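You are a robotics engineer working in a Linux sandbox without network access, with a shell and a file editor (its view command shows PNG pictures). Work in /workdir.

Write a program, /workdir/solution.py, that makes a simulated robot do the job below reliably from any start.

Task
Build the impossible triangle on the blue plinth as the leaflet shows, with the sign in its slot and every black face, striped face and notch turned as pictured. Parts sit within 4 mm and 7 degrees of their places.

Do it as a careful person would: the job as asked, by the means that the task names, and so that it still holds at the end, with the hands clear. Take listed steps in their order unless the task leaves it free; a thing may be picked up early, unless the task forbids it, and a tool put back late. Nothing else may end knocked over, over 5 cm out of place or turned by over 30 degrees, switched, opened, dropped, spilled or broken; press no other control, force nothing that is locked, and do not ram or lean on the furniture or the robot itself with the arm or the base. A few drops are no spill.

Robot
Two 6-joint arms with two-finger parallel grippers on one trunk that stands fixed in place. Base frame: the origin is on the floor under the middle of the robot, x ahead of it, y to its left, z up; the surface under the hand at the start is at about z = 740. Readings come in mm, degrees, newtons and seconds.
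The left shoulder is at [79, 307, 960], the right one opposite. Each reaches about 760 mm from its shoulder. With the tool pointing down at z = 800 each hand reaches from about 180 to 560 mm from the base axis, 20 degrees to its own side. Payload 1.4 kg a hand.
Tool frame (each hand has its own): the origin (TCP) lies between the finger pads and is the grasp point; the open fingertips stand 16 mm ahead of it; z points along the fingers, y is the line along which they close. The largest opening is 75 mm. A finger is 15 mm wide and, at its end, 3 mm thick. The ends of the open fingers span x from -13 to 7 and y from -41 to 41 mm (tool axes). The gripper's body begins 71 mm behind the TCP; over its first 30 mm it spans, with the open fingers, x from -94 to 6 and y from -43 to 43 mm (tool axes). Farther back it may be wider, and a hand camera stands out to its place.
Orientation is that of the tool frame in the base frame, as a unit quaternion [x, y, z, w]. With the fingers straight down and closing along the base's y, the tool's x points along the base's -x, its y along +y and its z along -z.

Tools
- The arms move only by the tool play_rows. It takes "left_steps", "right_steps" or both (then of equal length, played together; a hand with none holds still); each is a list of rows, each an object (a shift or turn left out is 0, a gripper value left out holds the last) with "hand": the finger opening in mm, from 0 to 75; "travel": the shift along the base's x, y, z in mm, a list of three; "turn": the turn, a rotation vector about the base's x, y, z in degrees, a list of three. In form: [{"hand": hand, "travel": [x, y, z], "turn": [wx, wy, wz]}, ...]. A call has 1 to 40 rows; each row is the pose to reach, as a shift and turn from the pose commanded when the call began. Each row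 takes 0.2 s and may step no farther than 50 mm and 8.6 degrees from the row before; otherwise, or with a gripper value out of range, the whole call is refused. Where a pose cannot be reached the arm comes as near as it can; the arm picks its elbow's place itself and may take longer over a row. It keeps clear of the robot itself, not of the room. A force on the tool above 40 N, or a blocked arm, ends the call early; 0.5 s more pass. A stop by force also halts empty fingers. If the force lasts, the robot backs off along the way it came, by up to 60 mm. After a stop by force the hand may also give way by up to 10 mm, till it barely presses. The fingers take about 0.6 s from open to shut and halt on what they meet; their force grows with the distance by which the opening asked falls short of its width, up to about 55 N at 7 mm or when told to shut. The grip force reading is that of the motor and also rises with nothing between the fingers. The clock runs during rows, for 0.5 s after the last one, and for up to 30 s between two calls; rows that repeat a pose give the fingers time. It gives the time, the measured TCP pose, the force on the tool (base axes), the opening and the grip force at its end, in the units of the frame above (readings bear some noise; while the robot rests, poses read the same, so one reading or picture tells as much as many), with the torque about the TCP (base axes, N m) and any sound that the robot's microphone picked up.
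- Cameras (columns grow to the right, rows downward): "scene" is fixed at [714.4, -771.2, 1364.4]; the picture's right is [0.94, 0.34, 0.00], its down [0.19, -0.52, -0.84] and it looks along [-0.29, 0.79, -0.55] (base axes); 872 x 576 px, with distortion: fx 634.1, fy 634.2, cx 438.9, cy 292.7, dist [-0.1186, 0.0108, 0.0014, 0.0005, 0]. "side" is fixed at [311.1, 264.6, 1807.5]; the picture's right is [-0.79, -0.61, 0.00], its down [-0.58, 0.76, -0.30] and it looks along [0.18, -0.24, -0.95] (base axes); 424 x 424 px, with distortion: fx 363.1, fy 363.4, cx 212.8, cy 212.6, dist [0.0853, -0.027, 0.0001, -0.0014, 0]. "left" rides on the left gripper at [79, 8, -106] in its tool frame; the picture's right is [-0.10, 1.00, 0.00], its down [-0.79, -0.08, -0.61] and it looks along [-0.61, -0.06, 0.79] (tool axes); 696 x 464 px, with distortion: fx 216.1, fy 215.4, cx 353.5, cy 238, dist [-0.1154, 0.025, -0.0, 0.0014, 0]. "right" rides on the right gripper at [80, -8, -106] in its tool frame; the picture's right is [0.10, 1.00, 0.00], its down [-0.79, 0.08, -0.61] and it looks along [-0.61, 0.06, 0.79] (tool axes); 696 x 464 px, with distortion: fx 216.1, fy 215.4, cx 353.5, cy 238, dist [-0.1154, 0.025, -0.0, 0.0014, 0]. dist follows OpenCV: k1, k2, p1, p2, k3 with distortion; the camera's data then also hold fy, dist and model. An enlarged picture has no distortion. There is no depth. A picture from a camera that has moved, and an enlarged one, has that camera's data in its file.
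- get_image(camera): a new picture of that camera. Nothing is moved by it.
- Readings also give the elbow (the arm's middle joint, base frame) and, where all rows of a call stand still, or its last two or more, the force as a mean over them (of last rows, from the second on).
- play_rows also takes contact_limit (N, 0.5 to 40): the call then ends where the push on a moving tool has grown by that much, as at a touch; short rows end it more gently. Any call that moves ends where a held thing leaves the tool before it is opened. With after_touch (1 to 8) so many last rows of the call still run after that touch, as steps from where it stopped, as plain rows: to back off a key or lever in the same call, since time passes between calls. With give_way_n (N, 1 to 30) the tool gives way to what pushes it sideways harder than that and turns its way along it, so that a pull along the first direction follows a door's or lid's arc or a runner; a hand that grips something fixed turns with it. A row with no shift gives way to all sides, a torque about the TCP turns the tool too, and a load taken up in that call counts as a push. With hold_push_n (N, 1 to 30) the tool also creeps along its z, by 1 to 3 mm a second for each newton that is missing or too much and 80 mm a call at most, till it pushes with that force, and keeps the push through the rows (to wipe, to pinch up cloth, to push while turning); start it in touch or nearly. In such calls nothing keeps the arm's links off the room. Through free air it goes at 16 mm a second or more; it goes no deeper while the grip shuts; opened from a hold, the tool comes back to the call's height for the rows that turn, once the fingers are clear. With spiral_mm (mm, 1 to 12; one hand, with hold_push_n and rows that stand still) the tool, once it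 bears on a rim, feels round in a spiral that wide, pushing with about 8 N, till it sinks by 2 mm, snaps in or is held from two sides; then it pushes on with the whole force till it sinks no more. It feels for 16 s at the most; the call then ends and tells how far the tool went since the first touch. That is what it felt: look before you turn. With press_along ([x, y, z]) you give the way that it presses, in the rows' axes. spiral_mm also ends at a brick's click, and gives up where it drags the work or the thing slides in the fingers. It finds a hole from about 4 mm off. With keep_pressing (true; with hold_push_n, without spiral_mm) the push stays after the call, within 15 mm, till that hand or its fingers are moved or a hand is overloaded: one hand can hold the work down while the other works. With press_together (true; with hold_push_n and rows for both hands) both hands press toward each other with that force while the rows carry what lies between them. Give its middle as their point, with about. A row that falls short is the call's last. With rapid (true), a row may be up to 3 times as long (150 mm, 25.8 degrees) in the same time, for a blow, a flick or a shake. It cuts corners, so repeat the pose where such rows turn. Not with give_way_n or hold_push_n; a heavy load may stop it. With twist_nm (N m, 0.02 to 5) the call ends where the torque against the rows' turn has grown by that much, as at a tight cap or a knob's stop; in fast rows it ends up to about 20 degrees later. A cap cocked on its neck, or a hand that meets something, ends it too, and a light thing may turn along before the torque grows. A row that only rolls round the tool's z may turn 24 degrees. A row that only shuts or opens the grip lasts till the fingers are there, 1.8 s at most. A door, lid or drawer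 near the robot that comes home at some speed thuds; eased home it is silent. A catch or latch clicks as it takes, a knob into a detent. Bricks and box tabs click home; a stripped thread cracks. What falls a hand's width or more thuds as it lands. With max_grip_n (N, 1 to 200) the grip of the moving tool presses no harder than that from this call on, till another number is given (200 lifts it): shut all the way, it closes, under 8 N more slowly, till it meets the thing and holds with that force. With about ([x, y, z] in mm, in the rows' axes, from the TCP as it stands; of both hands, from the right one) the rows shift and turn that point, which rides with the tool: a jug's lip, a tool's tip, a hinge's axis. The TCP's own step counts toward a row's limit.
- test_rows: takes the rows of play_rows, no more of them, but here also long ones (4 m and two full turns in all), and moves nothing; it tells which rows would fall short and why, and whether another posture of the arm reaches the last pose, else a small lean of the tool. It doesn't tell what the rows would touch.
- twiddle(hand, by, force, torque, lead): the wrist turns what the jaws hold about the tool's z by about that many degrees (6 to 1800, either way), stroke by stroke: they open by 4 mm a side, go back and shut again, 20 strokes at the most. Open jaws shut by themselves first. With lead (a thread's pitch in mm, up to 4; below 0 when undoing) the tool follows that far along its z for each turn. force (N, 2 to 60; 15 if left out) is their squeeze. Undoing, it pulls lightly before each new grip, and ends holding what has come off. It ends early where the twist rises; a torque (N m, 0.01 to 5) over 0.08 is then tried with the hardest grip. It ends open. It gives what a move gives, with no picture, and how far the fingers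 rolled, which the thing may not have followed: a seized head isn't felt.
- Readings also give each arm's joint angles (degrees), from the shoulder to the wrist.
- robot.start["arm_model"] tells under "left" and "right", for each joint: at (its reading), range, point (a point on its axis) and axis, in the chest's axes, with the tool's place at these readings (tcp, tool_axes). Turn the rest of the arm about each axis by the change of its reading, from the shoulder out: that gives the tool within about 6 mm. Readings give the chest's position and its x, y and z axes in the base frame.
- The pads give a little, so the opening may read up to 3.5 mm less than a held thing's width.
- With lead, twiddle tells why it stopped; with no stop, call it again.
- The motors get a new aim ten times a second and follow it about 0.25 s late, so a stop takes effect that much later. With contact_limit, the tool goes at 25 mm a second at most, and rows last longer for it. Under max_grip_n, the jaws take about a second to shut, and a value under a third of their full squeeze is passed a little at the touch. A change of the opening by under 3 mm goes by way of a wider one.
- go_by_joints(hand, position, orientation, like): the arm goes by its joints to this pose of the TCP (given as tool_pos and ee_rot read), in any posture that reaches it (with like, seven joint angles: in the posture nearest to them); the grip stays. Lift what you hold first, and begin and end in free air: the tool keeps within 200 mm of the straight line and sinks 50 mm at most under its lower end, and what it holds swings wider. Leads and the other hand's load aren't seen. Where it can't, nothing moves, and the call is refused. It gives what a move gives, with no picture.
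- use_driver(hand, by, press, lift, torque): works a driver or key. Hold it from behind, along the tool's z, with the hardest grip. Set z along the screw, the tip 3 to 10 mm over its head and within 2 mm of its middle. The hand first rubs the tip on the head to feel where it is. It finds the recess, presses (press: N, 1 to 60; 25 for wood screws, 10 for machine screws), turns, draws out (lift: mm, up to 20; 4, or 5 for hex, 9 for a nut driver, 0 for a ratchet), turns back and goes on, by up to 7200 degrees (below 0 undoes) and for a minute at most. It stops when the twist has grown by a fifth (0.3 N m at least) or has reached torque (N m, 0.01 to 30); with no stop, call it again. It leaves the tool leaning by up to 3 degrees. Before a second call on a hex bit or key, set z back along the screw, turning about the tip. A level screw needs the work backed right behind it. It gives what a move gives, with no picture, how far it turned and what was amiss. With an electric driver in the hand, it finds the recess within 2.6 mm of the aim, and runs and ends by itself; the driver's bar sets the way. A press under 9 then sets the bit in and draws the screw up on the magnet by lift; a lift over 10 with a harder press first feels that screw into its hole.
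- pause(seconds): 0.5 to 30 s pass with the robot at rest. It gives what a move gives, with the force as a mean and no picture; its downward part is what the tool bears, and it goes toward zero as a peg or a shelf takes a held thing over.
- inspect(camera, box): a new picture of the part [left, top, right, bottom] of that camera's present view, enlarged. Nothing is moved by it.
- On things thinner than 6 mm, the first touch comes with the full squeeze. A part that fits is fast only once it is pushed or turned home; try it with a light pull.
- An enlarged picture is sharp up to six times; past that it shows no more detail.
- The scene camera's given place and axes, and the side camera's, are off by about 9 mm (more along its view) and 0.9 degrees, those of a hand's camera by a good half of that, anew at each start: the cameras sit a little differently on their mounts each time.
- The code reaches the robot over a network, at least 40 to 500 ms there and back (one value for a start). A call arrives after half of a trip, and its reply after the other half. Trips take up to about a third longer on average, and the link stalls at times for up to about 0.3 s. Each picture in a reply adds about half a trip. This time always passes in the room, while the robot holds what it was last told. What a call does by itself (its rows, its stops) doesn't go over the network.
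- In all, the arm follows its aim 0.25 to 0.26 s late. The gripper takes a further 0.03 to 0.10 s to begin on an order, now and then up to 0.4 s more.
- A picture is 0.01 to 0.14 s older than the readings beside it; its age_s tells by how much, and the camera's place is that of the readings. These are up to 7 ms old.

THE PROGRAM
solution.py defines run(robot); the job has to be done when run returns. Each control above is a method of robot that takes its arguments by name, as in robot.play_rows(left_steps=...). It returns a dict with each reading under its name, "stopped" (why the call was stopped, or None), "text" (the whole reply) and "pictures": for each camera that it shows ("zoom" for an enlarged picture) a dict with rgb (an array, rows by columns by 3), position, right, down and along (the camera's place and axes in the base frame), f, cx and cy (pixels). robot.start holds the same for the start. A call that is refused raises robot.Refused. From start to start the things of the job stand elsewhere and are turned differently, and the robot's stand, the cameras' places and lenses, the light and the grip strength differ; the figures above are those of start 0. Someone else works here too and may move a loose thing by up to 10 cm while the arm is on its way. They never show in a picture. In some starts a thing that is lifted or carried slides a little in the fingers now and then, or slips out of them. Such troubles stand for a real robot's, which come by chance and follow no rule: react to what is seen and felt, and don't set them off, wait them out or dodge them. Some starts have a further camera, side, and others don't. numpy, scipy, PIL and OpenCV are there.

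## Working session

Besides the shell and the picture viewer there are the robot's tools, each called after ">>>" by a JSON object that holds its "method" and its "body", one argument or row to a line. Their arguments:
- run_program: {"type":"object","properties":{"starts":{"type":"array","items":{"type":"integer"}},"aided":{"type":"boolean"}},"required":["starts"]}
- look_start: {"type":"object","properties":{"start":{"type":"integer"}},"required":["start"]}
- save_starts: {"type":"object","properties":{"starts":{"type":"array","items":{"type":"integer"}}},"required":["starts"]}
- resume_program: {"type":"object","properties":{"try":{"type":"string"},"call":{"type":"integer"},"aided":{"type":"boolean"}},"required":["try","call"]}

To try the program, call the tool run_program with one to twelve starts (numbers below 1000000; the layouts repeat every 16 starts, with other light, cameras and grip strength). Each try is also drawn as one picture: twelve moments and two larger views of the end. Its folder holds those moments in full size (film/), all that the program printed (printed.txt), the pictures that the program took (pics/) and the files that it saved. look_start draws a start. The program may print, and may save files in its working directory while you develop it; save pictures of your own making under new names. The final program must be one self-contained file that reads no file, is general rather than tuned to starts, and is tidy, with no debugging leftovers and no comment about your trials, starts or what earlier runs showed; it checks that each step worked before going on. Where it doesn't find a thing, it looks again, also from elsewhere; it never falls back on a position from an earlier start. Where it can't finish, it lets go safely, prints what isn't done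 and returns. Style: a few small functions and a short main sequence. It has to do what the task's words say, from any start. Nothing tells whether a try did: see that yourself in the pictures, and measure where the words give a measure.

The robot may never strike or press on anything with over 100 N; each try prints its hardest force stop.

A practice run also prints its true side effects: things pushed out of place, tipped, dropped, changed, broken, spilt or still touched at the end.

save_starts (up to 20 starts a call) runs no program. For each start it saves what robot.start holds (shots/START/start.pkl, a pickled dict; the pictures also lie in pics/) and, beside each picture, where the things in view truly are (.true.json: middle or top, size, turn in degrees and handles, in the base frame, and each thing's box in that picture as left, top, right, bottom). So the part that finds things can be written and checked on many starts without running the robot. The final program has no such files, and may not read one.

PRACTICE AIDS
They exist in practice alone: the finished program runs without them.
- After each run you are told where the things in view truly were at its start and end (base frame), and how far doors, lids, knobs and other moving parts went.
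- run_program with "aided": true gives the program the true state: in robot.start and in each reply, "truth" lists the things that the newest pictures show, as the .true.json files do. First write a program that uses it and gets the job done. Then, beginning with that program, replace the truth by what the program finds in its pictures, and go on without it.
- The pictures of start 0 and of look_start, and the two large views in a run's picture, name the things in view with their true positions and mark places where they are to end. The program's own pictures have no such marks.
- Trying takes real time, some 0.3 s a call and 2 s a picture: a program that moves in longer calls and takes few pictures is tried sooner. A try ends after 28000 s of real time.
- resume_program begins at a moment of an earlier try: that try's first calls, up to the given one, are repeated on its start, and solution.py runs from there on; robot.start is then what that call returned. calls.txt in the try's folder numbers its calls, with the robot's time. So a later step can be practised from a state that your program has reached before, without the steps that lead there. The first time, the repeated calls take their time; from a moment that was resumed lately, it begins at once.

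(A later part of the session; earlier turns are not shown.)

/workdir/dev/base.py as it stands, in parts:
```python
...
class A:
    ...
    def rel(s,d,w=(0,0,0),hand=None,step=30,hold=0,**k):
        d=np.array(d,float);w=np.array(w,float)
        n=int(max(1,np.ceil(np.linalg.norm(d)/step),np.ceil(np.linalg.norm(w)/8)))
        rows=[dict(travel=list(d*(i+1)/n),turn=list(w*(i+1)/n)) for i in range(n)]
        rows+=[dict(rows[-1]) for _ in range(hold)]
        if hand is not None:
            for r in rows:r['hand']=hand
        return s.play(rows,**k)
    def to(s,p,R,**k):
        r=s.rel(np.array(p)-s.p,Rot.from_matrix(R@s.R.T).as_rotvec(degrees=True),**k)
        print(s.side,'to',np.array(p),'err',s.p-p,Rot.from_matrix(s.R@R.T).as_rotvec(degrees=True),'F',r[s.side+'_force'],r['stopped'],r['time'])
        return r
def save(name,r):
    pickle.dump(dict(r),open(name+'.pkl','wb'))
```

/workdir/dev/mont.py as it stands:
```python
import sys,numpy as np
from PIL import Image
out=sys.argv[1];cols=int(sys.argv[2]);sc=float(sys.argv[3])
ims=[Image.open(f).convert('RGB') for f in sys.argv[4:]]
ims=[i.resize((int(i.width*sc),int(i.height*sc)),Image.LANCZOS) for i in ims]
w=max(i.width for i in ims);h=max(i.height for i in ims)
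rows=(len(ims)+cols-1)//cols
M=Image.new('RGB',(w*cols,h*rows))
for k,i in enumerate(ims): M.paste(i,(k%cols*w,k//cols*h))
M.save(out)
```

View /workdir/view/a.png

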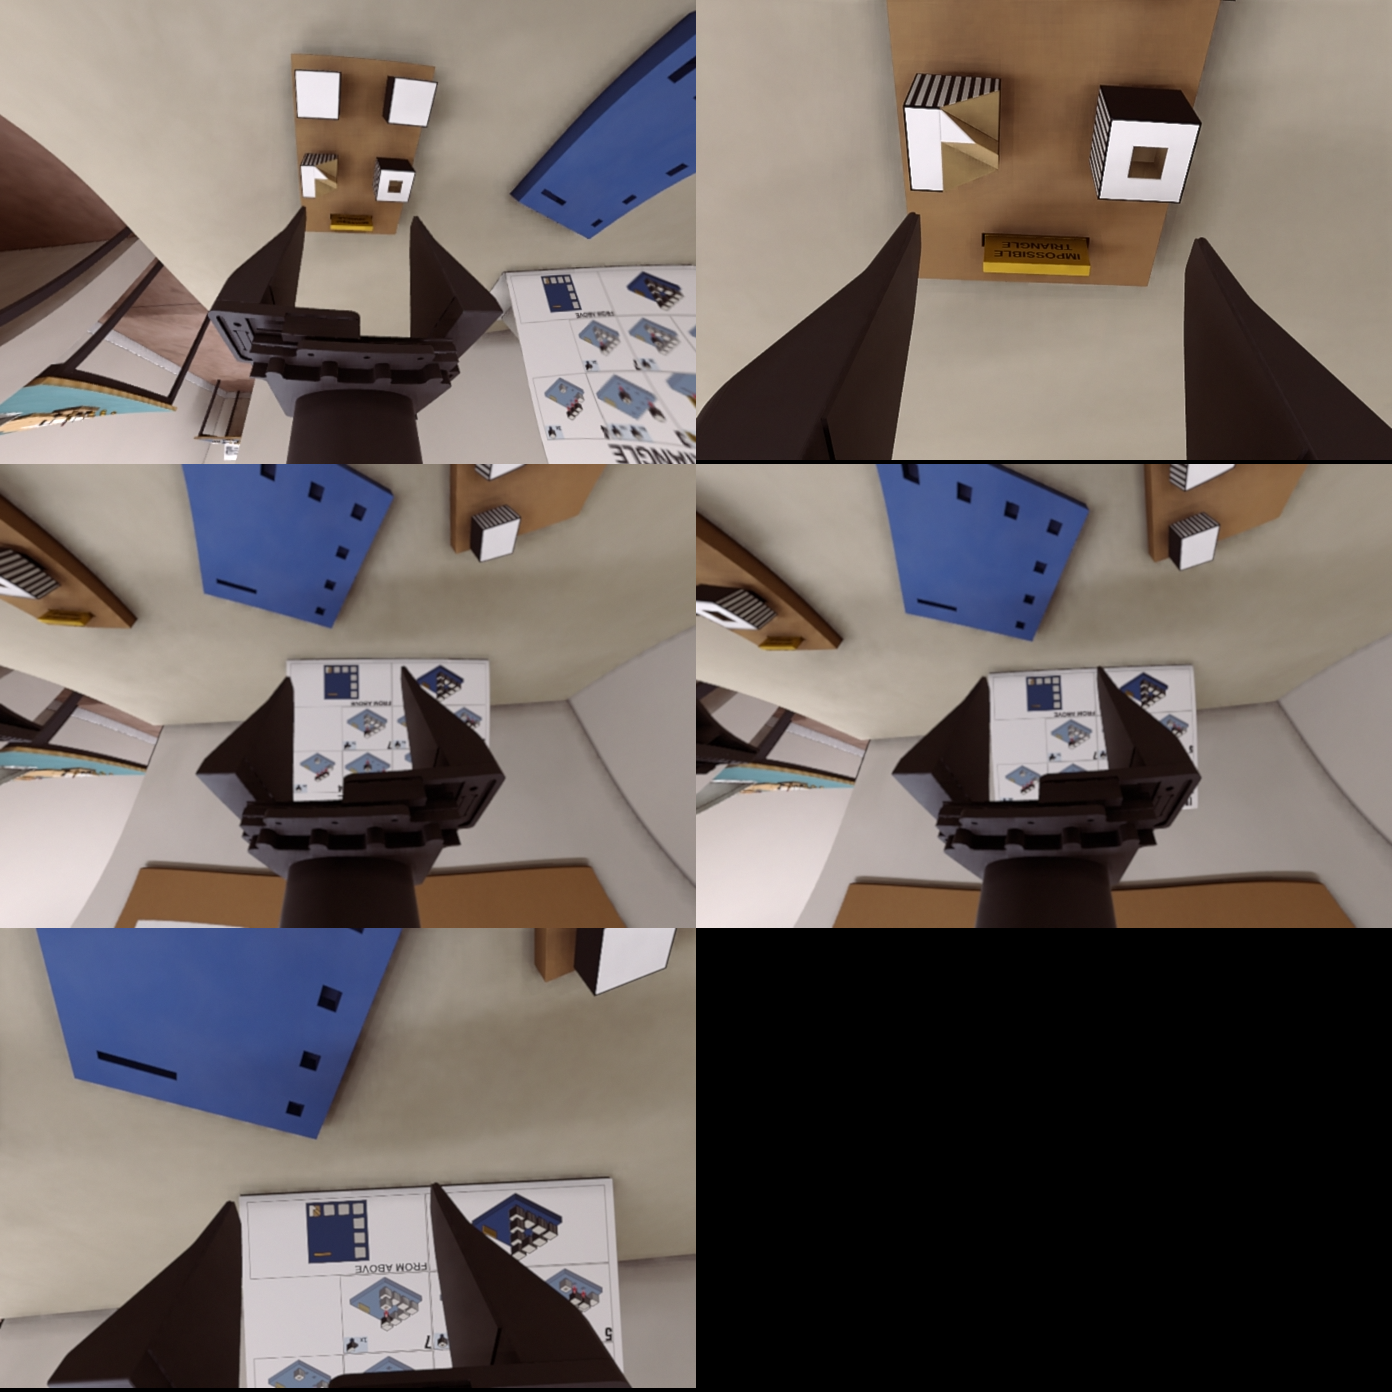

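```bash
cd /workdir && cat > dev/kin.py <<'E'
import numpy as np,pickle,json
from scipy.spatial.transform import Rotation as Rot
import cv2
def rot(v): return cv2.Rodrigues(np.asarray(v,float))[0]
def rotvec(R): return cv2.Rodrigues(R)[0].ravel()
def down(h,pitch=0):
    return rot([0,0,np.radians(h)])@rot([0,-np.radians(pitch),0])@np.diag([-1.,1,-1])
class Kin:
    def __init__(s,start,side):
        m=start['arm_model'][side];k=[0,1,3,4,5,6]
        C=np.array(start['chest axes']).T;c=np.array(start['chest position'])
        s.q0=np.radians(m['at'])[k];s.lim=np.radians(m['range'])[k]
        s.pt=np.array(m['point'])[k]@C.T+c;s.ax=np.array(m['axis'])[k]@C.T
        s.ax/=np.linalg.norm(s.ax,axis=1)[:,None]
        s.p0=C@m['tcp']+c;s.R0=C@np.array(m['tool_axes']).T
    def fk(s,q,jac=False):
        R=np.eye(3);t=np.zeros(3);A=[];P=[]
        for a,p,d in zip(s.ax,s.pt,q-s.q0):
            A.append(R@a);P.append(R@p+t)
            r=rot(a*d);t=t+R@(p-r@p);R=R@r
        p=R@s.p0+t;R=R@s.R0
        if jac:
            A=np.array(A);return p,R,np.vstack([np.cross(A,p-np.array(P)).T,A.T])
        return p,R
    def ik(s,p,R,q=None):
        q=np.radians([0,45,60,40,90,0.]) if q is None else q.copy()
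        W=np.array([1,1,1,200,200,200.])
        for i in range(60):
            a,B,J=s.fk(q,True);e=np.r_[p-a,rotvec(R@B.T)]*W
            if np.linalg.norm(e)<.2:break
            J=J*W[:,None];d=np.linalg.solve(J.T@J+25*np.eye(6),J.T@e)
            q=np.clip(q+d*min(1,.5/np.abs(d).max()),s.lim[:,0],s.lim[:,1])
        return q,np.linalg.norm(e)
def truth(s):
    T={}
    for c in ('scene','side','left','right'):
        try:
            for t in json.load(open(f'/workdir/shots/{s}/pics/000_{c}.true.json'))['things']: T.setdefault((t['name'],tuple(t['centre'])),t)
        except FileNotFoundError: pass
    return list(T.values())
def start(s): return pickle.load(open(f'/workdir/shots/{s}/start.pkl','rb'))
E
cat > dev/reach.py <<'E'
import sys;sys.path.insert(0,'dev')
from kin import *
np.set_printoptions(precision=1,suppress=True,linewidth=200)
st=start(4);K=Kin(st,'right')
print(K.fk(np.radians([-3.6, 52.7, 50.1, 76.9, 89.8, 7.1]))[0],[499.4, -321.9, 883.3])
v1=K.pt[2]-K.pt[1];v2=K.pt[3]-K.pt[2];print('bend',np.degrees(np.arccos(v1@v2/np.linalg.norm(v1)/np.linalg.norm(v2))),np.degrees(K.q0[2]))
def rng(K,p,h):
    ok=[]
    for th in range(-60,66,5):
        q,e=K.ik(p,down(h,th))
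        if e<1 and np.degrees(q[2])>28 and np.degrees(np.minimum(q-K.lim[:,0],K.lim[:,1]-q)).min()>4: ok.append(th)
    return '%3d..%3d'%(min(ok),max(ok)) if ok else '   --   '
for s in range(16):
    st=start(s);T=truth(s);P=[t for t in T if t['name']=='plinth'][0];Rp=rot([0,0,np.radians(P['yaw'])])
    KL,KR=Kin(st,'left'),Kin(st,'right')
    for n,K,h in (('L+y',KL,90),('L-x',KL,180),('R-x',KR,180),('R+y',KR,90)):
        print(s,n,' | '.join(rng(K,Rp@np.array(x)+P['centre'],P['yaw']+h) for x in [(40,62,26),(-66,-66,45),(-66,-22,45),(-66,22,45),(-66,66,45),(-22,-66,45),(22,-66,45),(66,-66,45),(66,-66,89),(66,-66,133)]))
E
python3 dev/reach.py
```

```text
[ 499.3 -321.8  883.6] [499.4, -321.9, 883.3]
bend 91.04239337237439 104.78000000000002
0 L+y  25.. 65 |   0.. 65 |  10.. 65 |  20.. 65 |  30.. 65 |   0.. 65 |  -5.. 65 |  -5.. 65 |   0.. 65 |   0.. 65
0 L-x    --    | -15.. 65 |  10.. 65 |    --    |    --    | -30.. 65 | -40.. 65 | -45.. 55 | -40.. 55 | -35.. 50
0 R-x  15.. 65 |  30.. 65 |  35.. 65 |  35.. 65 |  40.. 65 |  20.. 65 |  10.. 65 |   0.. 65 |   5.. 65 |   5.. 65
0 R+y  15.. 65 |    --    |    --    |    --    |    --    |    --    |   5.. 55 | -35.. 65 | -25.. 65 | -10.. 60
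1 L+y  15.. 65 |  10.. 65 |  20.. 65 |  30.. 65 |  40.. 65 |  -5.. 65 | -10.. 65 | -20.. 65 | -15.. 65 | -10.. 65
1 L-x  15.. 65 |  10.. 65 |  20.. 65 |  30.. 65 |  40.. 65 |   0.. 65 | -10.. 65 | -20.. 65 | -15.. 65 | -10.. 65
1 R-x  10.. 65 |  45.. 65 |  40.. 65 |  35.. 65 |  35.. 65 |  35.. 65 |  25.. 65 |  15.. 65 |  20.. 65 |  20.. 65
1 R+y -60.. 20 |    --    |    --    |    --    |    --    |    --    | -60..-25 | -60.. -5 | -60.. -5 | -60..-10
2 L+y  40.. 65 |  15.. 65 |  25.. 65 |  35.. 65 |  45.. 65 |  10.. 65 |  10.. 65 |   5.. 65 |  10.. 65 |  10.. 65
2 L-x    --    |  20.. 65 |  60.. 65 |    --    |    --    |  10.. 65 |  -5.. 65 | -15.. 65 | -10.. 60 |  15.. 45
2 R-x  20.. 65 |  35.. 65 |  40.. 65 |  40.. 65 |  45.. 65 |  25.. 65 |  15.. 65 |   5.. 65 |   5.. 65 |  10.. 65
2 R+y  30.. 65 |    --    |    --    |    --    |    --    |    --    |    --    | -20.. 65 | -10.. 65 |   5.. 55
3 L+y  45.. 65 |  20.. 65 |  30.. 65 |  45.. 65 |  55.. 65 |  20.. 65 |  15.. 65 |  15.. 65 |  15.. 65 |  20.. 65
3 L-x    --    |  40.. 65 |    --    |    --    |    --    |  30.. 65 |  25.. 65 |  15.. 55 |    --    |    --   
3 R-x  30.. 65 |  45.. 65 |  45.. 65 |  50.. 65 |  55.. 65 |  35.. 65 |  25.. 65 |  10.. 65 |  15.. 65 |  20.. 65
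3 R+y  55.. 65 |    --    |    --    |    --    |    --    |    --    |    --    |  10.. 65 |  20.. 65 |  50.. 55
4 L+y  35.. 65 |   5.. 65 |  15.. 65 |  25.. 65 |  35.. 65 |   5.. 65 |   5.. 65 |   5.. 65 |  10.. 65 |  10.. 65
4 L-x    --    | -30.. 60 |    --    |    --    |    --    | -40.. 50 | -50.. 40 | -60.. 30 | -55.. 20 | -60..  5
4 R-x  25.. 65 |  30.. 65 |  35.. 65 |  40.. 65 |  50.. 65 |  20.. 65 |  10.. 65 |   0.. 65 |   5.. 65 |   5.. 65
4 R+y  30.. 65 |    --    |    --    |    --    |    --    |  40.. 65 |  10.. 65 | -10.. 65 |  -5.. 65 |   5.. 65
5 L+y  35.. 65 |  10.. 65 |  20.. 65 |  30.. 65 |  40.. 65 |  10.. 65 |   5.. 65 |   5.. 65 |  10.. 65 |  10.. 65
5 L-x    --    |   5.. 65 |    --    |    --    |    --    | -10.. 65 | -25.. 60 | -35.. 45 | -25.. 35 |    --   
5 R-x  20.. 65 |  35.. 65 |  35.. 65 |  40.. 65 |  45.. 65 |  25.. 65 |  15.. 65 |   5.. 65 |   5.. 65 |  10.. 65
5 R+y  30.. 65 |    --    |    --    |    --    |    --    |    --    |  15.. 65 | -15.. 65 | -10.. 65 |   0.. 65
6 L+y  30.. 65 |  15.. 65 |  25.. 65 |  35.. 65 |  45.. 65 |  10.. 65 |   0.. 65 |  -5.. 65 |   0.. 65 |   5.. 65
6 L-x    --    |  15.. 65 |  30.. 65 |  50.. 65 |    --    |   5.. 65 |  -5.. 65 | -20.. 65 | -10.. 65 |  -5.. 65
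6 R-x  10.. 65 |  35.. 65 |  35.. 65 |  35.. 65 |  35.. 65 |  25.. 65 |  15.. 65 |   5.. 65 |   5.. 65 |  10.. 65
6 R+y -15.. 55 |    --    |    --    |    --    |    --    |    --    | -20.. -5 | -60.. 35 | -60.. 25 | -55.. 10
7 L+y  25.. 65 |  20.. 65 |  30.. 65 |  35.. 65 |  45.. 65 |  10.. 65 |   0.. 65 |  -5.. 65 |  -5.. 65 |   0.. 65
7 L-x  40.. 65 |  20.. 65 |  30.. 65 |  45.. 65 |  60.. 65 |   5.. 65 |  -5.. 65 | -15.. 65 | -10.. 65 |  -5.. 65
7 R-x  20.. 65 |  50.. 65 |  50.. 65 |  45.. 65 |  45.. 65 |  40.. 65 |  30.. 65 |  20.. 65 |  20.. 65 |  25.. 65
7 R+y    --    |    --    |    --    |    --    |    --    |    --    |    --    | -50..-20 | -60..-35 |    --   
8 L+y  25.. 65 |   0.. 65 |  10.. 65 |  20.. 65 |  30.. 65 |  -5.. 65 |  -5.. 65 |  -5.. 65 |  -5.. 65 |   0.. 65
8 L-x    --    | -15.. 65 |   5.. 65 |  40.. 65 |    --    | -25.. 65 | -35.. 65 | -45.. 60 | -45.. 60 | -35.. 60
8 R-x  10.. 65 |  30.. 65 |  30.. 65 |  35.. 65 |  35.. 65 |  20.. 65 |  10.. 65 |   0.. 65 |   0.. 65 |   5.. 65
8 R+y   5.. 65 |    --    |    --    |    --    |    --    |    --    | -15.. 40 | -45.. 55 | -40.. 55 | -30.. 45
9 L+y  30.. 65 |   5.. 65 |  20.. 65 |  30.. 65 |  40.. 65 |   5.. 65 |   0.. 65 |   0.. 65 |   5.. 65 |   5.. 65
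9 L-x    --    |   0.. 65 |  30.. 65 |    --    |    --    | -15.. 65 | -25.. 65 | -35.. 60 | -30.. 55 | -20.. 45
9 R-x  20.. 65 |  35.. 65 |  40.. 65 |  40.. 65 |  45.. 65 |  25.. 65 |  15.. 65 |   5.. 65 |   5.. 65 |  10.. 65
9 R+y  30.. 65 |    --    |    --    |    --    |    --    |    --    |  30.. 45 | -20.. 65 | -15.. 65 |   5.. 65
10 L+y  40.. 65 |  20.. 65 |  30.. 65 |  40.. 65 |  50.. 65 |  15.. 65 |  15.. 65 |  10.. 65 |  15.. 65 |  15.. 65
10 L-x    --    |  30.. 65 |    --    |    --    |    --    |  25.. 65 |  15.. 60 |   0.. 45 |    --    |    --   
10 R-x  30.. 65 |  45.. 65 |  50.. 65 |  55.. 65 |  60.. 65 |  35.. 65 |  25.. 65 |  15.. 65 |  15.. 65 |  20.. 65
10 R+y  55.. 65 |    --    |    --    |    --    |    --    |    --    |    --    |  15.. 65 |  25.. 65 |  40.. 65
11 L+y  30.. 65 |  10.. 65 |  20.. 65 |  30.. 65 |  40.. 65 |   5.. 65 |   0.. 65 |   0.. 65 |   5.. 65 |   5.. 65
11 L-x    --    |   0.. 65 |  30.. 65 |    --    |    --    | -10.. 65 | -25.. 65 | -35.. 65 | -30.. 60 | -15.. 55
11 R-x  25.. 65 |  45.. 65 |  45.. 65 |  50.. 65 |  55.. 65 |  30.. 65 |  20.. 65 |  10.. 65 |  15.. 65 |  15.. 65
11 R+y  55.. 65 |    --    |    --    |    --    |    --    |    --    |    --    |   5.. 65 |  20.. 65 |    --   
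12 L+y  30.. 65 |   5.. 65 |  15.. 65 |  25.. 65 |  35.. 65 |   0.. 65 |   0.. 65 |   0.. 65 |   5.. 65 |   5.. 65
12 L-x    --    | -20.. 65 |  20.. 60 |    --    |    --    | -35.. 65 | -40.. 55 | -60.. 45 | -40.. 40 | -45.. 25
12 R-x  15.. 65 |  30.. 65 |  35.. 65 |  35.. 65 |  45.. 65 |  20.. 65 |  10.. 65 |   0.. 65 |   0.. 65 |   5.. 65
12 R+y  20.. 65 |    --    |    --    |    --    |    --    |    --    |   0.. 65 | -20.. 65 | -15.. 65 |  -5.. 65
13 L+y  35.. 65 |  15.. 65 |  25.. 65 |  35.. 65 |  45.. 65 |  10.. 65 |   5.. 65 |   5.. 65 |   5.. 65 |  10.. 65
13 L-x    --    |  20.. 65 |  45.. 65 |    --    |    --    |  10.. 65 |   0.. 65 | -15.. 65 |  -5.. 65 |   5.. 65
13 R-x  20.. 65 |  45.. 65 |  45.. 65 |  45.. 65 |  50.. 65 |  30.. 65 |  20.. 65 |  10.. 65 |  15.. 65 |  15.. 65
13 R+y    --    |    --    |    --    |    --    |    --    |    --    |    --    |  -5.. 35 |    --    |    --   
14 L+y  40.. 65 |  25.. 65 |  35.. 65 |  45.. 65 |  55.. 65 |  15.. 65 |  10.. 65 |   5.. 65 |  10.. 65 |  10.. 65
14 L-x    --    |  30.. 65 |  45.. 65 |    --    |    --    |  20.. 65 |  10.. 65 |   0.. 65 |   5.. 65 |  10.. 65
14 R-x  20.. 65 |  45.. 65 |  45.. 65 |  45.. 65 |  45.. 65 |  35.. 65 |  20.. 65 |  10.. 65 |  15.. 65 |  15.. 65
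14 R+y    --    |    --    |    --    |    --    |    --    |    --    |    --    | -20.. 15 |    --    |    --   
15 L+y  25.. 65 |   5.. 65 |  15.. 65 |  25.. 65 |  35.. 65 |   0.. 65 |  -5.. 65 |  -5.. 65 |   0.. 65 |   0.. 65
15 L-x    --    | -10.. 65 |  15.. 65 |  50.. 65 |    --    | -20.. 65 | -30.. 65 | -45.. 65 | -40.. 65 | -25.. 60
15 R-x  15.. 65 |  35.. 65 |  35.. 65 |  35.. 65 |  40.. 65 |  25.. 65 |  10.. 65 |   0.. 65 |   5.. 65 |   5.. 65
15 R+y  10.. 65 |    --    |    --    |    --    |    --    |    --    |   5.. 30 | -40.. 60 | -35.. 55 | -20.. 45
```

```bash
cd /workdir && sed -e '/^def truth/,$d' dev/kin.py > dev/kin0.py; cat dev/kin0.py dev/base.py > solution.py; cat >> solution.py <<'E'
def proj(c,p):
    d=np.array(p)-c['position'];x,y=d@c['right']/(d@c['along']),d@c['down']/(d@c['along']);r=x*x+y*y
    k=c.get('dist',[0,0]);g=1+k[0]*r+k[1]*r*r
    return np.array([c['cx']+c['f']*x*g,c['cy']+c['f']*y*g])
def zoom(robot,cam,p,half,name):
    c=robot.start['pictures'][cam];u=proj(c,p);h=half*c['f']/np.linalg.norm(p-c['position'])
    r=robot.inspect(camera=cam,box=[max(0,u[0]-h),max(0,u[1]-h),u[0]+h,u[1]+h]);return r
def run(robot):
    L=A(robot,'left');R=A(robot,'right')
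    K=Kin(robot.start,'right')
    c=robot.start['pictures']['scene']
    p=np.array([480,-330,960.])
    v=p+[0,0,60]-c['position'];v/=np.linalg.norm(v)
    z=np.array([0,0,-1.]);z-=v*(z@v);z/=np.linalg.norm(z)
    for name,M in (('y',np.array([np.cross(v,z),v,z]).T),('x',np.array([v,np.cross(z,v),z]).T)):
        print(K.ik(p,M))
        if K.ik(p,M)[1]>1: continue
        for i in range(2):R.to(p,M)
        for w in (75,32):
            R.rel([0,0,0],hand=w,hold=2)
            r=zoom(robot,'scene',R.p-60*z-20*M[:,0],110,name);r=dict(r);r['read']=R.last;save(f'g{name}{w}',r)
    for i in range(2):R.to([400,-150,900],down(45,15),hand=0)
    P=[t for t in robot.start['truth'] if t['name']=='plinth'][0] if isinstance(robot.start['truth'],list) else [t for t in robot.start['truth']['things'] if t['name']=='plinth'][0]
    Rp=rot([0,0,np.radians(P['yaw'])]);W=lambda x:Rp@np.array(x,float)+P['centre']
    M=down(P['yaw']+180,20)
    for i in range(2):R.to(W([125,0,60]),M)
    for i in range(2):R.to(W([125,0,22]),M)
    save('p0',zoom(robot,'scene',R.p,60,''))
    for i in range(8):
        r=R.rel(Rp@[-5,0,0],step=2);print(R.p,r['right_force'],r['stopped'])
    r=zoom(robot,'scene',R.p,60,'');save('p1',r)
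    R.to(W([125,0,80]),M)
    R.to(W([0,-66,70]),down(P['yaw']+180,30))
    for ax in range(3):
        for sg in (1,-1):
            for i in range(6):
                d=np.zeros(3);d[ax]=sg
                p=R.p;R0=R.R;r=R.rel(d);print(d,R.p-p,Rot.from_matrix(R.R@R0.T).as_rotvec(degrees=True),r['right_force'],r['right_joint angles'])
E
```

```text
(no output)
```

>>> {"method": "run_program", "body": {
  "starts": [0],
  "aided": true
}}

```text
start 0: the program ran to its end; ended at 85 s after 66 calls; force stops 0; side effects: none; picture: runs/005_start0/film.png
truly, at the start (base frame, mm): plinth middle [509.0, 24.0, 752.0], turned -131.0 degrees; plain cube middle [341.0, 303.0, 779.0], turned -113.0 degrees; socket cube middle [535.0, -272.0, 779.0], turned 18.0 degrees; plain cube middle [368.0, 367.0, 779.0], turned -23.0 degrees; plain cube middle [468.0, -294.0, 779.0], turned -72.0 degrees; plain cube middle [405.0, 275.0, 779.0], turned -23.0 degrees; plain cube middle [490.0, -360.0, 779.0], turned -72.0 degrees; plain cube middle [466.0, 249.0, 779.0], turned -113.0 degrees; socket cube middle [433.0, 339.0, 779.0], turned -113.0 degrees; notched cube middle [556.0, -339.0, 779.0], turned -72.0 degrees; title sign middle [610.0, -286.0, 768.0], turned -72.0 degrees; cube holder middle [417.0, 308.0, 752.0], turned -113.0 degrees; sign holder middle [544.0, -306.0, 752.0], turned -72.0 degrees
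truly, at the end (base frame, mm): plinth middle [509.0, 24.0, 752.0], turned -131.0 degrees; plain cube middle [341.0, 303.0, 779.0], turned -113.0 degrees; socket cube middle [535.0, -272.0, 779.0], turned 18.0 degrees; plain cube middle [368.0, 367.0, 779.0], turned -23.0 degrees; plain cube middle [468.0, -294.0, 779.0], turned -72.0 degrees; plain cube middle [405.0, 275.0, 779.0], turned -23.0 degrees; plain cube middle [490.0, -360.0, 779.0], turned -72.0 degrees; plain cube middle [466.0, 249.0, 779.0], turned -113.0 degrees; socket cube middle [433.0, 339.0, 779.0], turned -113.0 degrees; notched cube middle [556.0, -339.0, 779.0], turned -72.0 degrees; title sign middle [610.0, -286.0, 768.0], turned -72.0 degrees; cube holder middle [417.0, 308.0, 752.0], turned -113.0 degrees; leaflet middle [823.0, 142.0, 873.0], turned -105.0 degrees; sign holder middle [544.0, -306.0, 752.0], turned -72.0 degrees
[0. 1. 0.] [-0.3  0.3 -0.1] [0. 0. 0.] [0.8, 0.9, 0.5] [41.9, 48.9, 0.0, 73.1, 27.8, 85.9, -6.3]
[0. 1. 0.] [-0.1  0.2  0.1] [-0.05  0.1   0.01] [-0.2, -1.3, -0.2] [42.0, 48.9, 0.0, 73.1, 27.9, 85.9, -6.2]
[0. 1. 0.] [0.2 0.2 0.1] [0. 0. 0.] [-2.4, -2.9, 1.0] [42.0, 48.9, 0.0, 73.0, 27.9, 85.9, -6.2]
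[0. 1. 0.] [0.  1.7 1.1] [ 0.13 -0.22 -0.08] [-1.3, -1.7, 0.1] [42.1, 48.9, 0.0, 72.7, 27.9, 85.9, -6.1]
[0. 1. 0.] [0.1 1.1 1.1] [ 0.15 -0.05  0.01] [-2.1, -2.6, 0.2] [42.2, 49.0, 0.0, 72.5, 28.0, 86.0, -6.0]
[0. 1. 0.] [0.1 1.1 0.7] [ 0.05 -0.1  -0.01] [-3.0, -2.7, 0.4] [42.2, 49.0, 0.0, 72.4, 28.0, 86.0, -6.0]
[ 0. -1.  0.] [0.  0.  0.1] [0. 0. 0.] [-1.1, -1.1, 0.4] [42.2, 48.9, 0.0, 72.4, 28.0, 86.0, -6.0]
[ 0. -1.  0.] [ 0.1 -0.1  0. ] [0. 0. 0.] [-1.2, -1.5, 0.4] [42.2, 48.9, 0.0, 72.4, 28.0, 86.0, -6.0]
[ 0. -1.  0.] [ 0.3 -0.4  0. ] [0. 0. 0.] [0.1, 0.4, 0.6] [42.2, 48.9, 0.0, 72.4, 28.0, 86.0, -6.0]
[ 0. -1.  0.] [ 0.3 -1.  -0.3] [ 0.03  0.01 -0.1 ] [-0.5, 0.0, 0.6] [42.1, 48.9, 0.0, 72.5, 28.0, 86.0, -6.0]
[ 0. -1.  0.] [-1.1 -1.5 -1.9] [-0.28  0.27  0.07] [2.1, 1.1, 0.7] [42.1, 48.9, 0.0, 72.9, 27.9, 85.9, -6.0]
[ 0. -1.  0.] [-0.5 -0.8 -1.3] [-0.03  0.14 -0.13] [2.4, 2.8, -1.2] [42.0, 48.9, 0.0, 73.2, 27.8, 85.9, -6.0]
[0. 0. 1.] [-0.2  0.  -0.2] [-0.15  0.05 -0.01] [1.5, 1.3, -0.4] [42.0, 48.9, 0.0, 73.2, 27.9, 86.0, -6.0]
[0. 0. 1.] [-0.1  0.3  0.1] [0. 0. 0.] [0.1, 0.6, -0.8] [42.1, 48.9, 0.0, 73.1, 27.9, 86.0, -6.0]
[0. 0. 1.] [ 0.1 -0.2  0.1] [0. 0. 0.] [1.4, 1.2, 0.5] [42.0, 48.9, 0.0, 73.2, 27.9, 86.0, -6.0]
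[0. 0. 1.] [-0.2 -0.3 -0.1] [0. 0. 0.] [0.3, 1.0, -0.6] [42.0, 48.9, 0.0, 73.2, 28.0, 86.0, -6.0]
[0. 0. 1.] [-1.  -0.3  0.1] [-0.05  0.1   0.01] [0.9, 0.0, -1.6] [42.1, 48.8, 0.0, 73.1, 28.1, 86.0, -6.0]
[0. 0. 1.] [ 0.1 -0.5 -0.4] [-0.12  0.19  0.13] [0.9, -0.3, -0.6] [42.0, 48.8, 0.0, 73.1, 28.3, 85.9, -6.1]
[ 0.  0. -1.] [-0.2  0.2 -0.1] [0. 0. 0.] [0.7, 1.3, -0.7] [42.0, 48.8, 0.0, 73.1, 28.2, 86.0, -6.0]
[ 0.  0. -1.] [ 0.1 -0.1  0. ] [0. 0. 0.] [0.7, 0.3, -1.2] [42.0, 48.9, 0.0, 73.1, 28.3, 86.0, -6.0]
[ 0.  0. -1.] [ 0.5 -0.5  0.2] [ 0.06 -0.06 -0.16] [3.3, 2.4, -0.3] [41.9, 48.8, 0.0, 73.2, 28.2, 85.9, -6.1]
[ 0.  0. -1.] [-0.4  0.3 -0.4] [-0.06  0.06  0.16] [-2.0, -1.2, 0.0] [42.0, 48.9, 0.0, 73.1, 28.2, 86.0, -6.0]
[ 0.  0. -1.] [0.  0.6 0.4] [ 0.09 -0.2  -0.03] [1.2, 1.9, 0.6] [42.1, 48.8, 0.0, 73.2, 28.1, 86.0, -6.0]
[ 0.  0. -1.] [ 1.  -0.8  0.2] [ 0.03  0.01 -0.1 ] [1.2, 1.1, 0.4] [41.9, 48.8, 0.0, 73.2, 28.0, 85.9, -6.1]
```

```bash
cd /workdir && sed -n '1,36p' runs/005_start0/printed.txt | cut -c1-200; python3 dev/mont.py view/a.png 2 1 $(ls runs/005_start0/pics/*.png | grep -v 000_ | head -6)
```

```text
(array([ 0.18,  0.53,  1.35,  1.05,  2.14, -0.37]), np.float64(0.12495348944827768))
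right to [ 480. -330.  960.] err [-0.5 -0.4  3.3] [ 0.57 -0.09 -0.27] F [-1.1, -0.6, -0.1] None 2.0
right to [ 480. -330.  960.] err [1.8 0.1 2.3] [ 0.28 -0.87 -0.18] F [0.5, -0.3, 2.2] None 3.0
(array([0.05, 0.39, 1.46, 1.  , 2.11, 1.06]), np.float64(0.014061154946990138))
right to [ 480. -330.  960.] err [ 0.2  1.9 -6.3] [-0.33  2.    0.89] F [3.9, 0.7, -0.2] None 11.0
right to [ 480. -330.  960.] err [-0.4 -0.6  0.8] [ 0.12 -0.12 -0.09] F [3.0, 0.0, 0.8] None 12.1
right to [ 400 -150  900] err [ 0.2 -3.4  4.9] [ 0.34  0.16 -1.14] F [-2.7, -1.4, -0.4] None 21.0
right to [ 400 -150  900] err [0.9 1.  1.6] [ 0.16 -0.12  0.22] F [-2.7, -0.8, -0.3] None 22.1
right to [426.99 -70.34 812.  ] err [-2.99 -3.46 -2.7 ] [-0.81  0.47  0.51] F [-2.2, -2.4, 0.1] None 23.9
right to [426.99 -70.34 812.  ] err [ 0.91  0.84 -0.6 ] [ 0.04 -0.11  0.06] F [-1.2, -1.5, 0.7] None 25.1
right to [426.99 -70.34 774.  ] err [4.61 4.14 5.8 ] [ 0.54 -0.89 -0.04] F [0.2, -0.6, 2.3] None 26.4
right to [426.99 -70.34 774.  ] err [ 0.21  1.64 -0.4 ] [ 0.16 -0.05 -0.02] F [-0.4, -0.8, 0.8] None 27.5
[427.8 -68.1 770.1] [-1.1, -1.6, 2.3] None
[430.7 -64.3 770.5] [-1.8, -1.2, 0.8] None
[435.3 -61.5 770.7] [-2.2, -2.2, 0.6] None
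[438.5 -56.5 770.8] [-0.9, -1.8, 0.5] None
[440.8 -54.2 771.3] [-1.8, -1.5, 0.0] None
[440.4 -53.4 771. ] [-2.5, -2.9, 1.6] None
[440.5 -53.1 771.3] [-3.9, -5.0, 2.2] None
[440.6 -52.8 771.9] [-3.6, -4.8, 2.4] None
right to [426.99 -70.34 832.  ] err [10.41 13.64 -7.3 ] [ 1.5  -1.64  0.11] F [-0.3, 0.0, -0.5] None 42.3
right to [459.19  67.3  822.  ] err [-2.89 -1.9   9.1 ] [ 0.73 -0.19  0.39] F [-0.9, -1.2, 1.4] None 44.2
[1. 0. 0.] [ 1.5  0.3 -1.1] [0. 0. 0.] [-0.8, -1.1, 0.0] [41.8, 48.0, 0.0, 73.7, 27.9, 85.8, -6.3]
[1. 0. 0.] [0.5 1.5 0.3] [ 0.17 -0.17  0.1 ] [-2.4, -1.6, 1.1] [41.9, 48.2, 0.0, 73.3, 27.9, 85.9, -6.3]
[1. 0. 0.] [ 1.3 -0.4 -0.1] [ 0.06  0.03 -0.2 ] [-2.3, -1.4, 0.7] [41.8, 48.3, 0.0, 73.2, 27.9, 85.8, -6.3]
[1. 0. 0.] [ 1.7  0.3 -1.1] [0. 0. 0.] [-2.5, -1.7, 0.8] [41.7, 48.7, 0.0, 72.7, 28.0, 85.8, -6.3]
[1. 0. 0.] [0.8 0.5 0.6] [ 0.05 -0.1  -0.01] [-2.8, -1.5, 0.8] [41.7, 48.8, 0.0, 72.4, 28.0, 85.8, -6.3]
[1. 0. 0.] [ 0.2  0.5 -0.5] [0. 0. 0.] [-2.2, -1.9, 0.2] [41.7, 49.0, 0.0, 72.2, 28.0, 85.8, -6.3]
[-1.  0.  0.] [0.1 0.  0.1] [ 0.05 -0.1  -0.01] [-1.2, -1.0, 0.1] [41.7, 48.9, 0.0, 72.3, 28.0, 85.8, -6.3]
[-1.  0.  0.] [-0.3  0.3  0. ] [0. 0. 0.] [0.8, 1.7, 0.9] [41.8, 48.9, 0.0, 72.3, 28.0, 85.9, -6.3]
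[-1.  0.  0.] [-0.1 -0.1 -0.2] [-0.05  0.1   0.01] [0.5, 0.0, 0.5] [41.7, 48.9, 0.0, 72.3, 28.0, 85.9, -6.3]
[-1.  0.  0.] [-1.4 -1.5 -2. ] [-0.28  0.27  0.07] [0.4, 0.0, -0.5] [41.7, 48.9, 0.0, 72.7, 27.9, 85.8, -6.3]
[-1.  0.  0.] [-0.8  0.3 -0.6] [ 0.01 -0.03  0.05] [1.7, 0.4, 0.9] [41.8, 48.9, 0.0, 72.9, 27.9, 85.9, -6.3]
[-1.  0.  0.] [-1.4 -0.3 -1.2] [-0.09  0.11  0.07] [0.6, 0.9, 0.0] [41.9, 48.9, 0.0, 73.1, 27.8, 85.9, -6.3]
[0. 1. 0.] [-0.3  0.3 -0.1] [0. 0. 0.] [0.8, 0.9, 0.5] [41.9, 48.9, 0.0, 73.1, 27.8, 85.9, -6.3]
[0. 1. 0.] [-0.1  0.2  0.1] [-0.05  0.1   0.01] [-0.2, -1.3, -0.2] [42.0, 48.9, 0.0, 73.1, 27.9, 85.9, -6.2]
```

View /workdir/view/a.png

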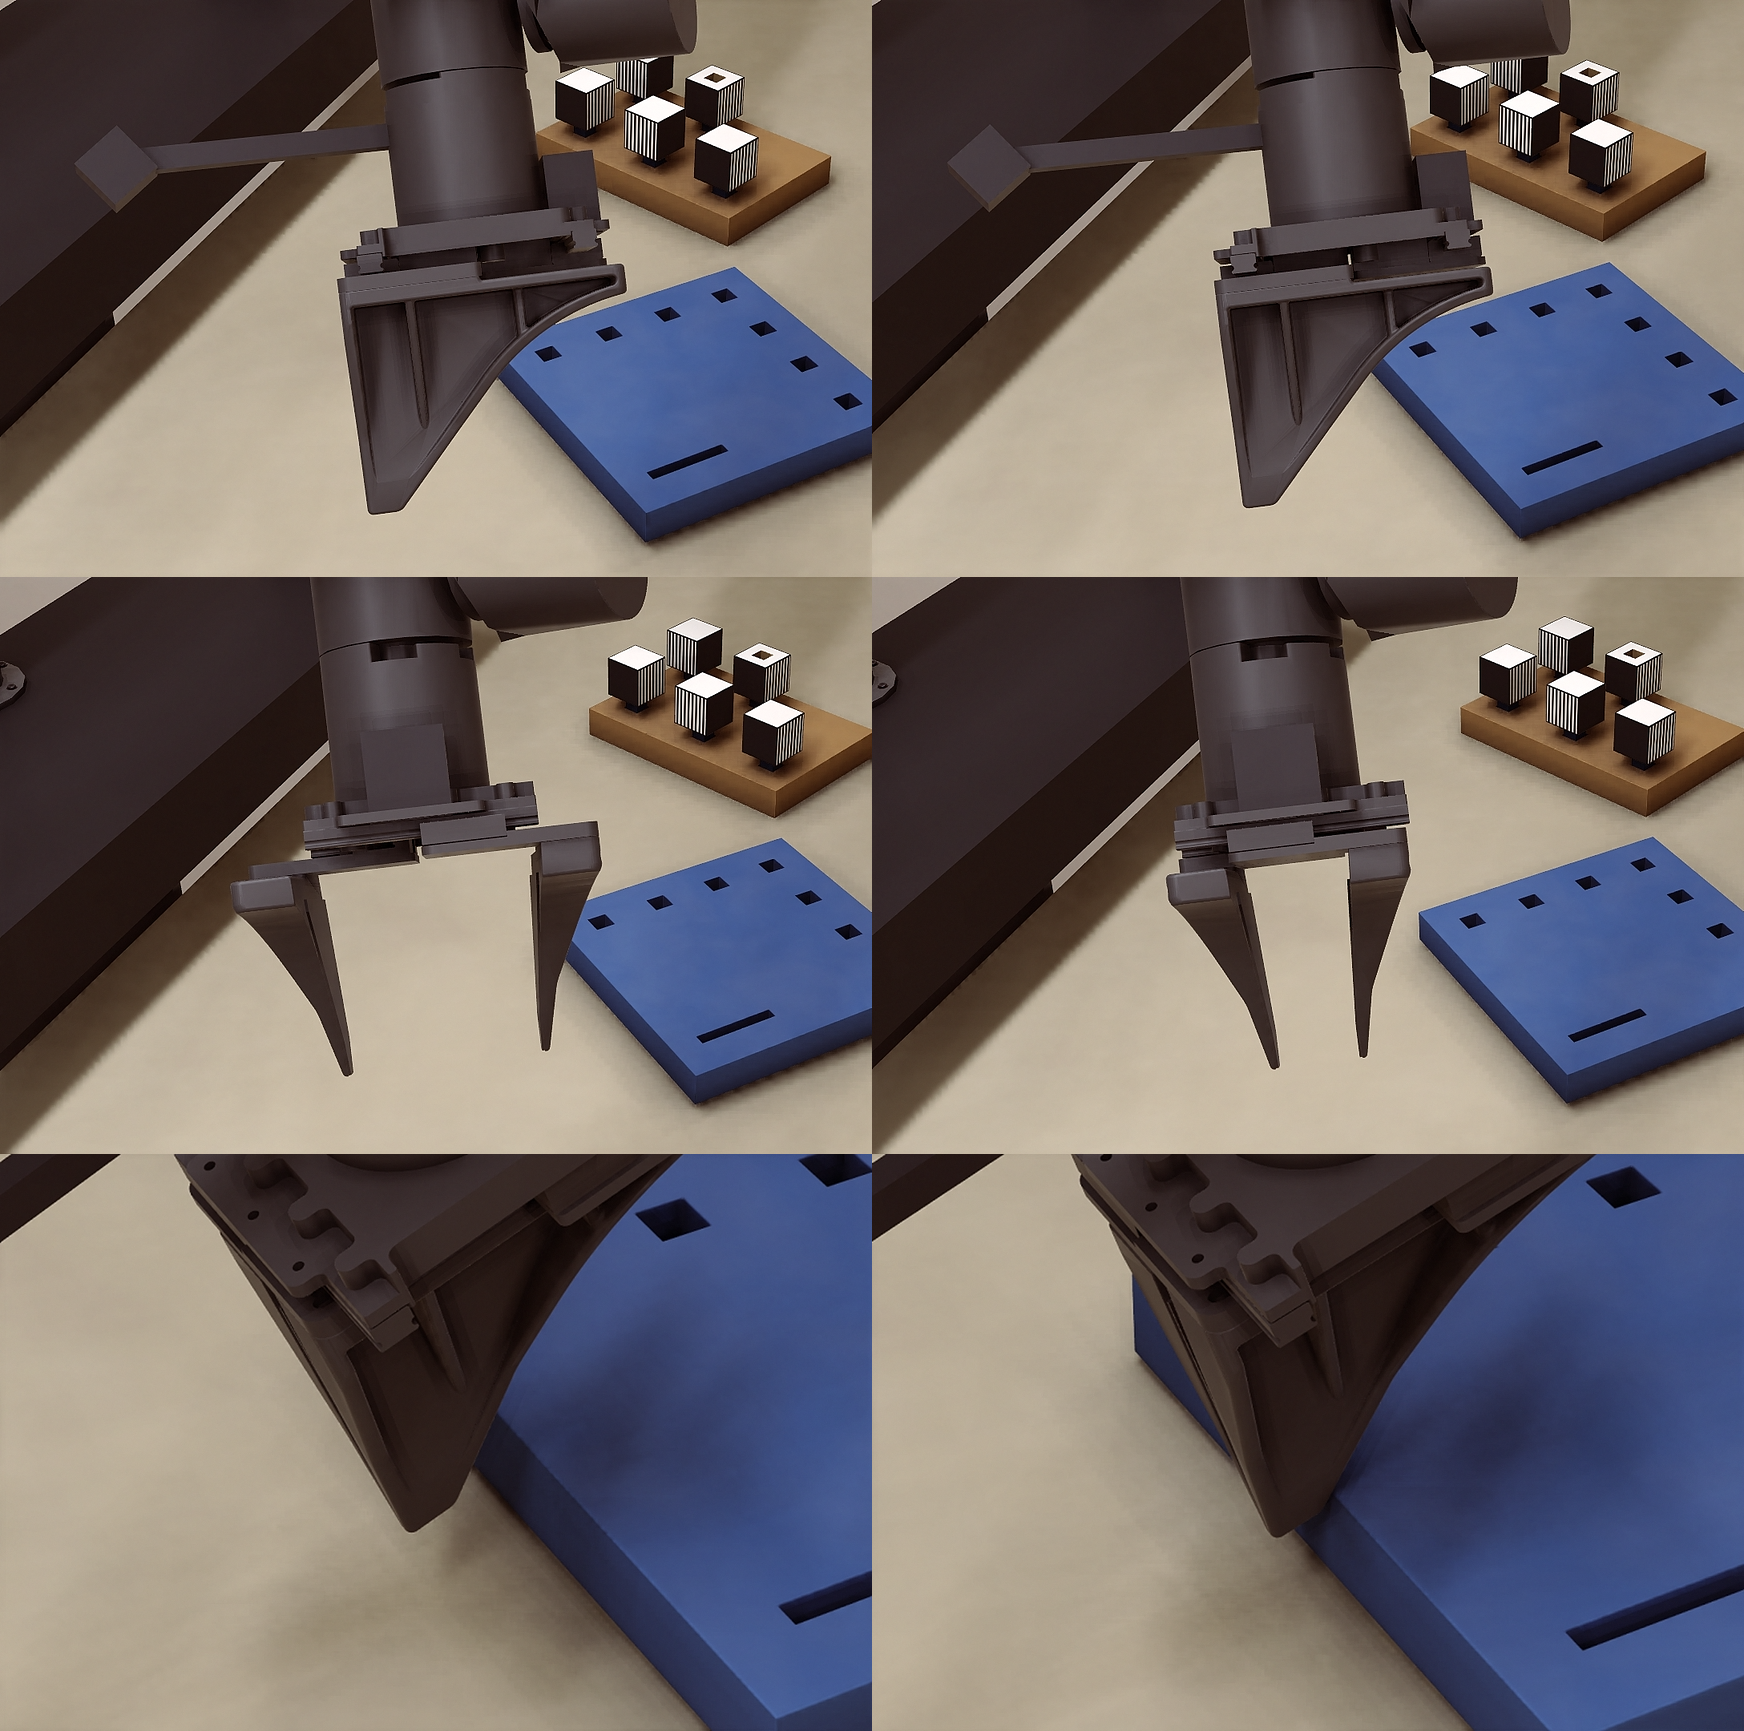

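```bash
cd /workdir && cat > dev/base2.py <<'E'
def proj(c,p):
    d=np.array(p)-c['position'];x,y=d@c['right']/(d@c['along']),d@c['down']/(d@c['along']);r=x*x+y*y
    k=c.get('dist',[0,0]);g=1+k[0]*r+k[1]*r*r
    return np.array([c['cx']+c['f']*x*g,c['cy']+c['f']*y*g])
def zoom(robot,cam,p,half):
    c=robot.start['pictures'][cam];u=proj(c,p);h=half*c['f']/np.linalg.norm(p-c['position'])
    r=robot.inspect(camera=cam,box=[max(0,u[0]-h),max(0,u[1]-h),u[0]+h,u[1]+h]);return r
def things(r):
    t=r['truth'];return t if isinstance(t,list) else t['things']
E
cat dev/kin0.py dev/base.py dev/base2.py > solution.py; cat >> solution.py <<'E'
def run(robot):
    L=A(robot,'left');R=A(robot,'right')
    T=things(robot.start);get=lambda n:[t for t in T if t['name']==n][0]
    P=get('plinth');H=get('sign holder')
    Rp=rot([0,0,np.radians(P['yaw'])]);W=lambda x:Rp@np.array(x,float)+P['centre']
    Rh=rot([0,0,np.radians(H['yaw'])]);V=lambda x:Rh@np.array(x,float)+H['centre']
    n=[0]
    def shot(a,sc=True):
        for r in (robot.get_image(camera=a.side),robot.inspect(camera=a.side,box=[240,130,470,280]))+((zoom(robot,'scene',a.p-[0,0,20],60),) if sc else ()):
            r=dict(r);r['read']=a.last;save('s%02d'%n[0],r);n[0]+=1
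    M=down(H['yaw']+90,20)
    for i in range(2):R.to(V([-35,2,100]),M,hand=60)
    shot(R,False)
    for i in range(2):R.to(V([-35,2,46]),M,step=10)
    shot(R)
    r=R.rel([0,0,0],hand=0,hold=2);print(r['right_gripper_width'],r['right_grip_force'])
    shot(R)
    R.rel([0,0,70],step=5)
    shot(R)
    M=down(P['yaw']+180,20)
    for i in range(2):R.to(W([66,-66,110]),M)
    for i in range(2):R.to(W([66,-66,75]),M)
    shot(R)
    r=R.rel([0,0,0],hold=10,hold_push_n=6,spiral_mm=8,press_along=[0,0,-1]);print(r['text'])
    shot(R)
E
```

```text
(no output)
```

>>> {"method": "run_program", "body": {
  "starts": [0],
  "aided": true
}}

```text
start 0: the program ran to its end; ended at 48 s after 28 calls; force stops 0; side effects: it cube1 is still touched; picture: runs/006_start0/film.png
truly, at the start (base frame, mm): plinth middle [509.0, 24.0, 752.0], turned -131.0 degrees; plain cube middle [341.0, 303.0, 779.0], turned -113.0 degrees; socket cube middle [535.0, -272.0, 779.0], turned 18.0 degrees; plain cube middle [368.0, 367.0, 779.0], turned -23.0 degrees; plain cube middle [468.0, -294.0, 779.0], turned -72.0 degrees; plain cube middle [405.0, 275.0, 779.0], turned -23.0 degrees; plain cube middle [490.0, -360.0, 779.0], turned -72.0 degrees; plain cube middle [466.0, 249.0, 779.0], turned -113.0 degrees; socket cube middle [433.0, 339.0, 779.0], turned -113.0 degrees; notched cube middle [556.0, -339.0, 779.0], turned -72.0 degrees; title sign middle [610.0, -286.0, 768.0], turned -72.0 degrees; cube holder middle [417.0, 308.0, 752.0], turned -113.0 degrees; sign holder middle [544.0, -306.0, 752.0], turned -72.0 degrees
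truly, at the end (base frame, mm): plinth middle [509.0, 24.0, 752.0], turned -131.0 degrees; plain cube middle [341.0, 303.0, 779.0], turned -113.0 degrees; socket cube middle [416.0, 19.0, 793.0], turned 49.0 degrees; plain cube middle [368.0, 367.0, 779.0], turned -23.0 degrees; plain cube middle [468.0, -294.0, 779.0], turned -72.0 degrees; plain cube middle [405.0, 275.0, 779.0], turned -23.0 degrees; plain cube middle [490.0, -360.0, 779.0], turned -72.0 degrees; plain cube middle [466.0, 249.0, 779.0], turned -113.0 degrees; socket cube middle [433.0, 339.0, 779.0], turned -113.0 degrees; notched cube middle [556.0, -339.0, 779.0], turned -72.0 degrees; title sign middle [610.0, -286.0, 768.0], turned -72.0 degrees; cube holder middle [417.0, 308.0, 752.0], turned -113.0 degrees; sign holder middle [544.0, -306.0, 752.0], turned -72.0 degrees; leaflet middle [823.0, 142.0, 873.0], turned -105.0 degrees
right to [ 535.09 -272.09  852.  ] err [-2.99  0.79  2.9 ] [-0.27  0.39 -0.28] F [-5.4, 0.1, -0.5] None 2.2
right to [ 535.09 -272.09  852.  ] err [1.01 0.09 0.8 ] [ 0.12 -0.03 -0.11] F [-3.4, 1.4, 0.4] None 3.3
right to [ 535.09 -272.09  798.  ] err [ 3.41 -0.41  3.7 ] [-0.03 -0.89  0.2 ] F [-0.3, 0.2, 0.6] None 6.6
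right to [ 535.09 -272.09  798.  ] err [ 1.51 -0.71 -1.4 ] [-0.1  -0.31  0.09] F [-1.0, 0.0, 0.7] None 7.8
31.3 54.7
right to [415.89  17.49 862.  ] err [ 0.61 -0.79 10.9 ] [ 1.07 -1.34  0.32] F [-2.9, -2.4, -0.9] None 21.8
right to [415.89  17.49 862.  ] err [1.01 0.51 1.3 ] [-0.12  0.19  0.19] F [-2.2, -1.6, 0.1] None 22.9
right to [415.89  17.49 827.  ] err [1.81 0.61 4.6 ] [ 0.31 -0.11 -0.01] F [-0.5, 0.1, 1.4] None 24.2
right to [415.89  17.49 827.  ] err [-0.49 -0.59 -1.  ] [ 0.02  0.03 -0.18] F [0.2, -0.8, 0.5] None 25.4
time: 45.7
left_tool_pos: [293.0, 412.8, 959.6]
left_ee_rot: [0.0, 1.0, 0.005, -0.003]
left_force: [-0.8, 0.9, 0.5]
left_mean force: [-0.01, 0.04, 0.05]
left_ft_torque: [0.02, 0.0, 0.02]
left_gripper_width: 74.8
left_grip_force: 0.1
left_joint angles: [-21.7, 6.1, 0.0, 102.8, 71.1, 90.7, -21.7]
left_elbow: [103.7, 317.5, 1226.3]
right_tool_pos: [419.9, 15.0, 812.0]
right_ee_rot: [-0.403, 0.893, 0.094, 0.176]
right_force: [1.6, 2.4, 7.5]
right_mean force: [-1.23, -1.02, 6.91]
right_ft_torque: [-0.02, 0.15, -0.06]
right_gripper_width: 31.3
right_grip_force: 55.2
right_joint angles: [40.3, 42.2, 0.0, 86.3, 29.1, 85.4, -7.3]
right_elbow: [210.7, -170.1, 1157.6]
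right joints allow a turn about the tool's z of: [130.0, -110.0]
the right tool went since the first touch: [1.9, -0.5, -0.1]
chest position: [-0.2, -0.1, 960.0]
chest axes: [[1.0, 0.0, 0.0002], [0.0, 1.0, 0.0], [-0.0002, 0.0, 1.0]]
```

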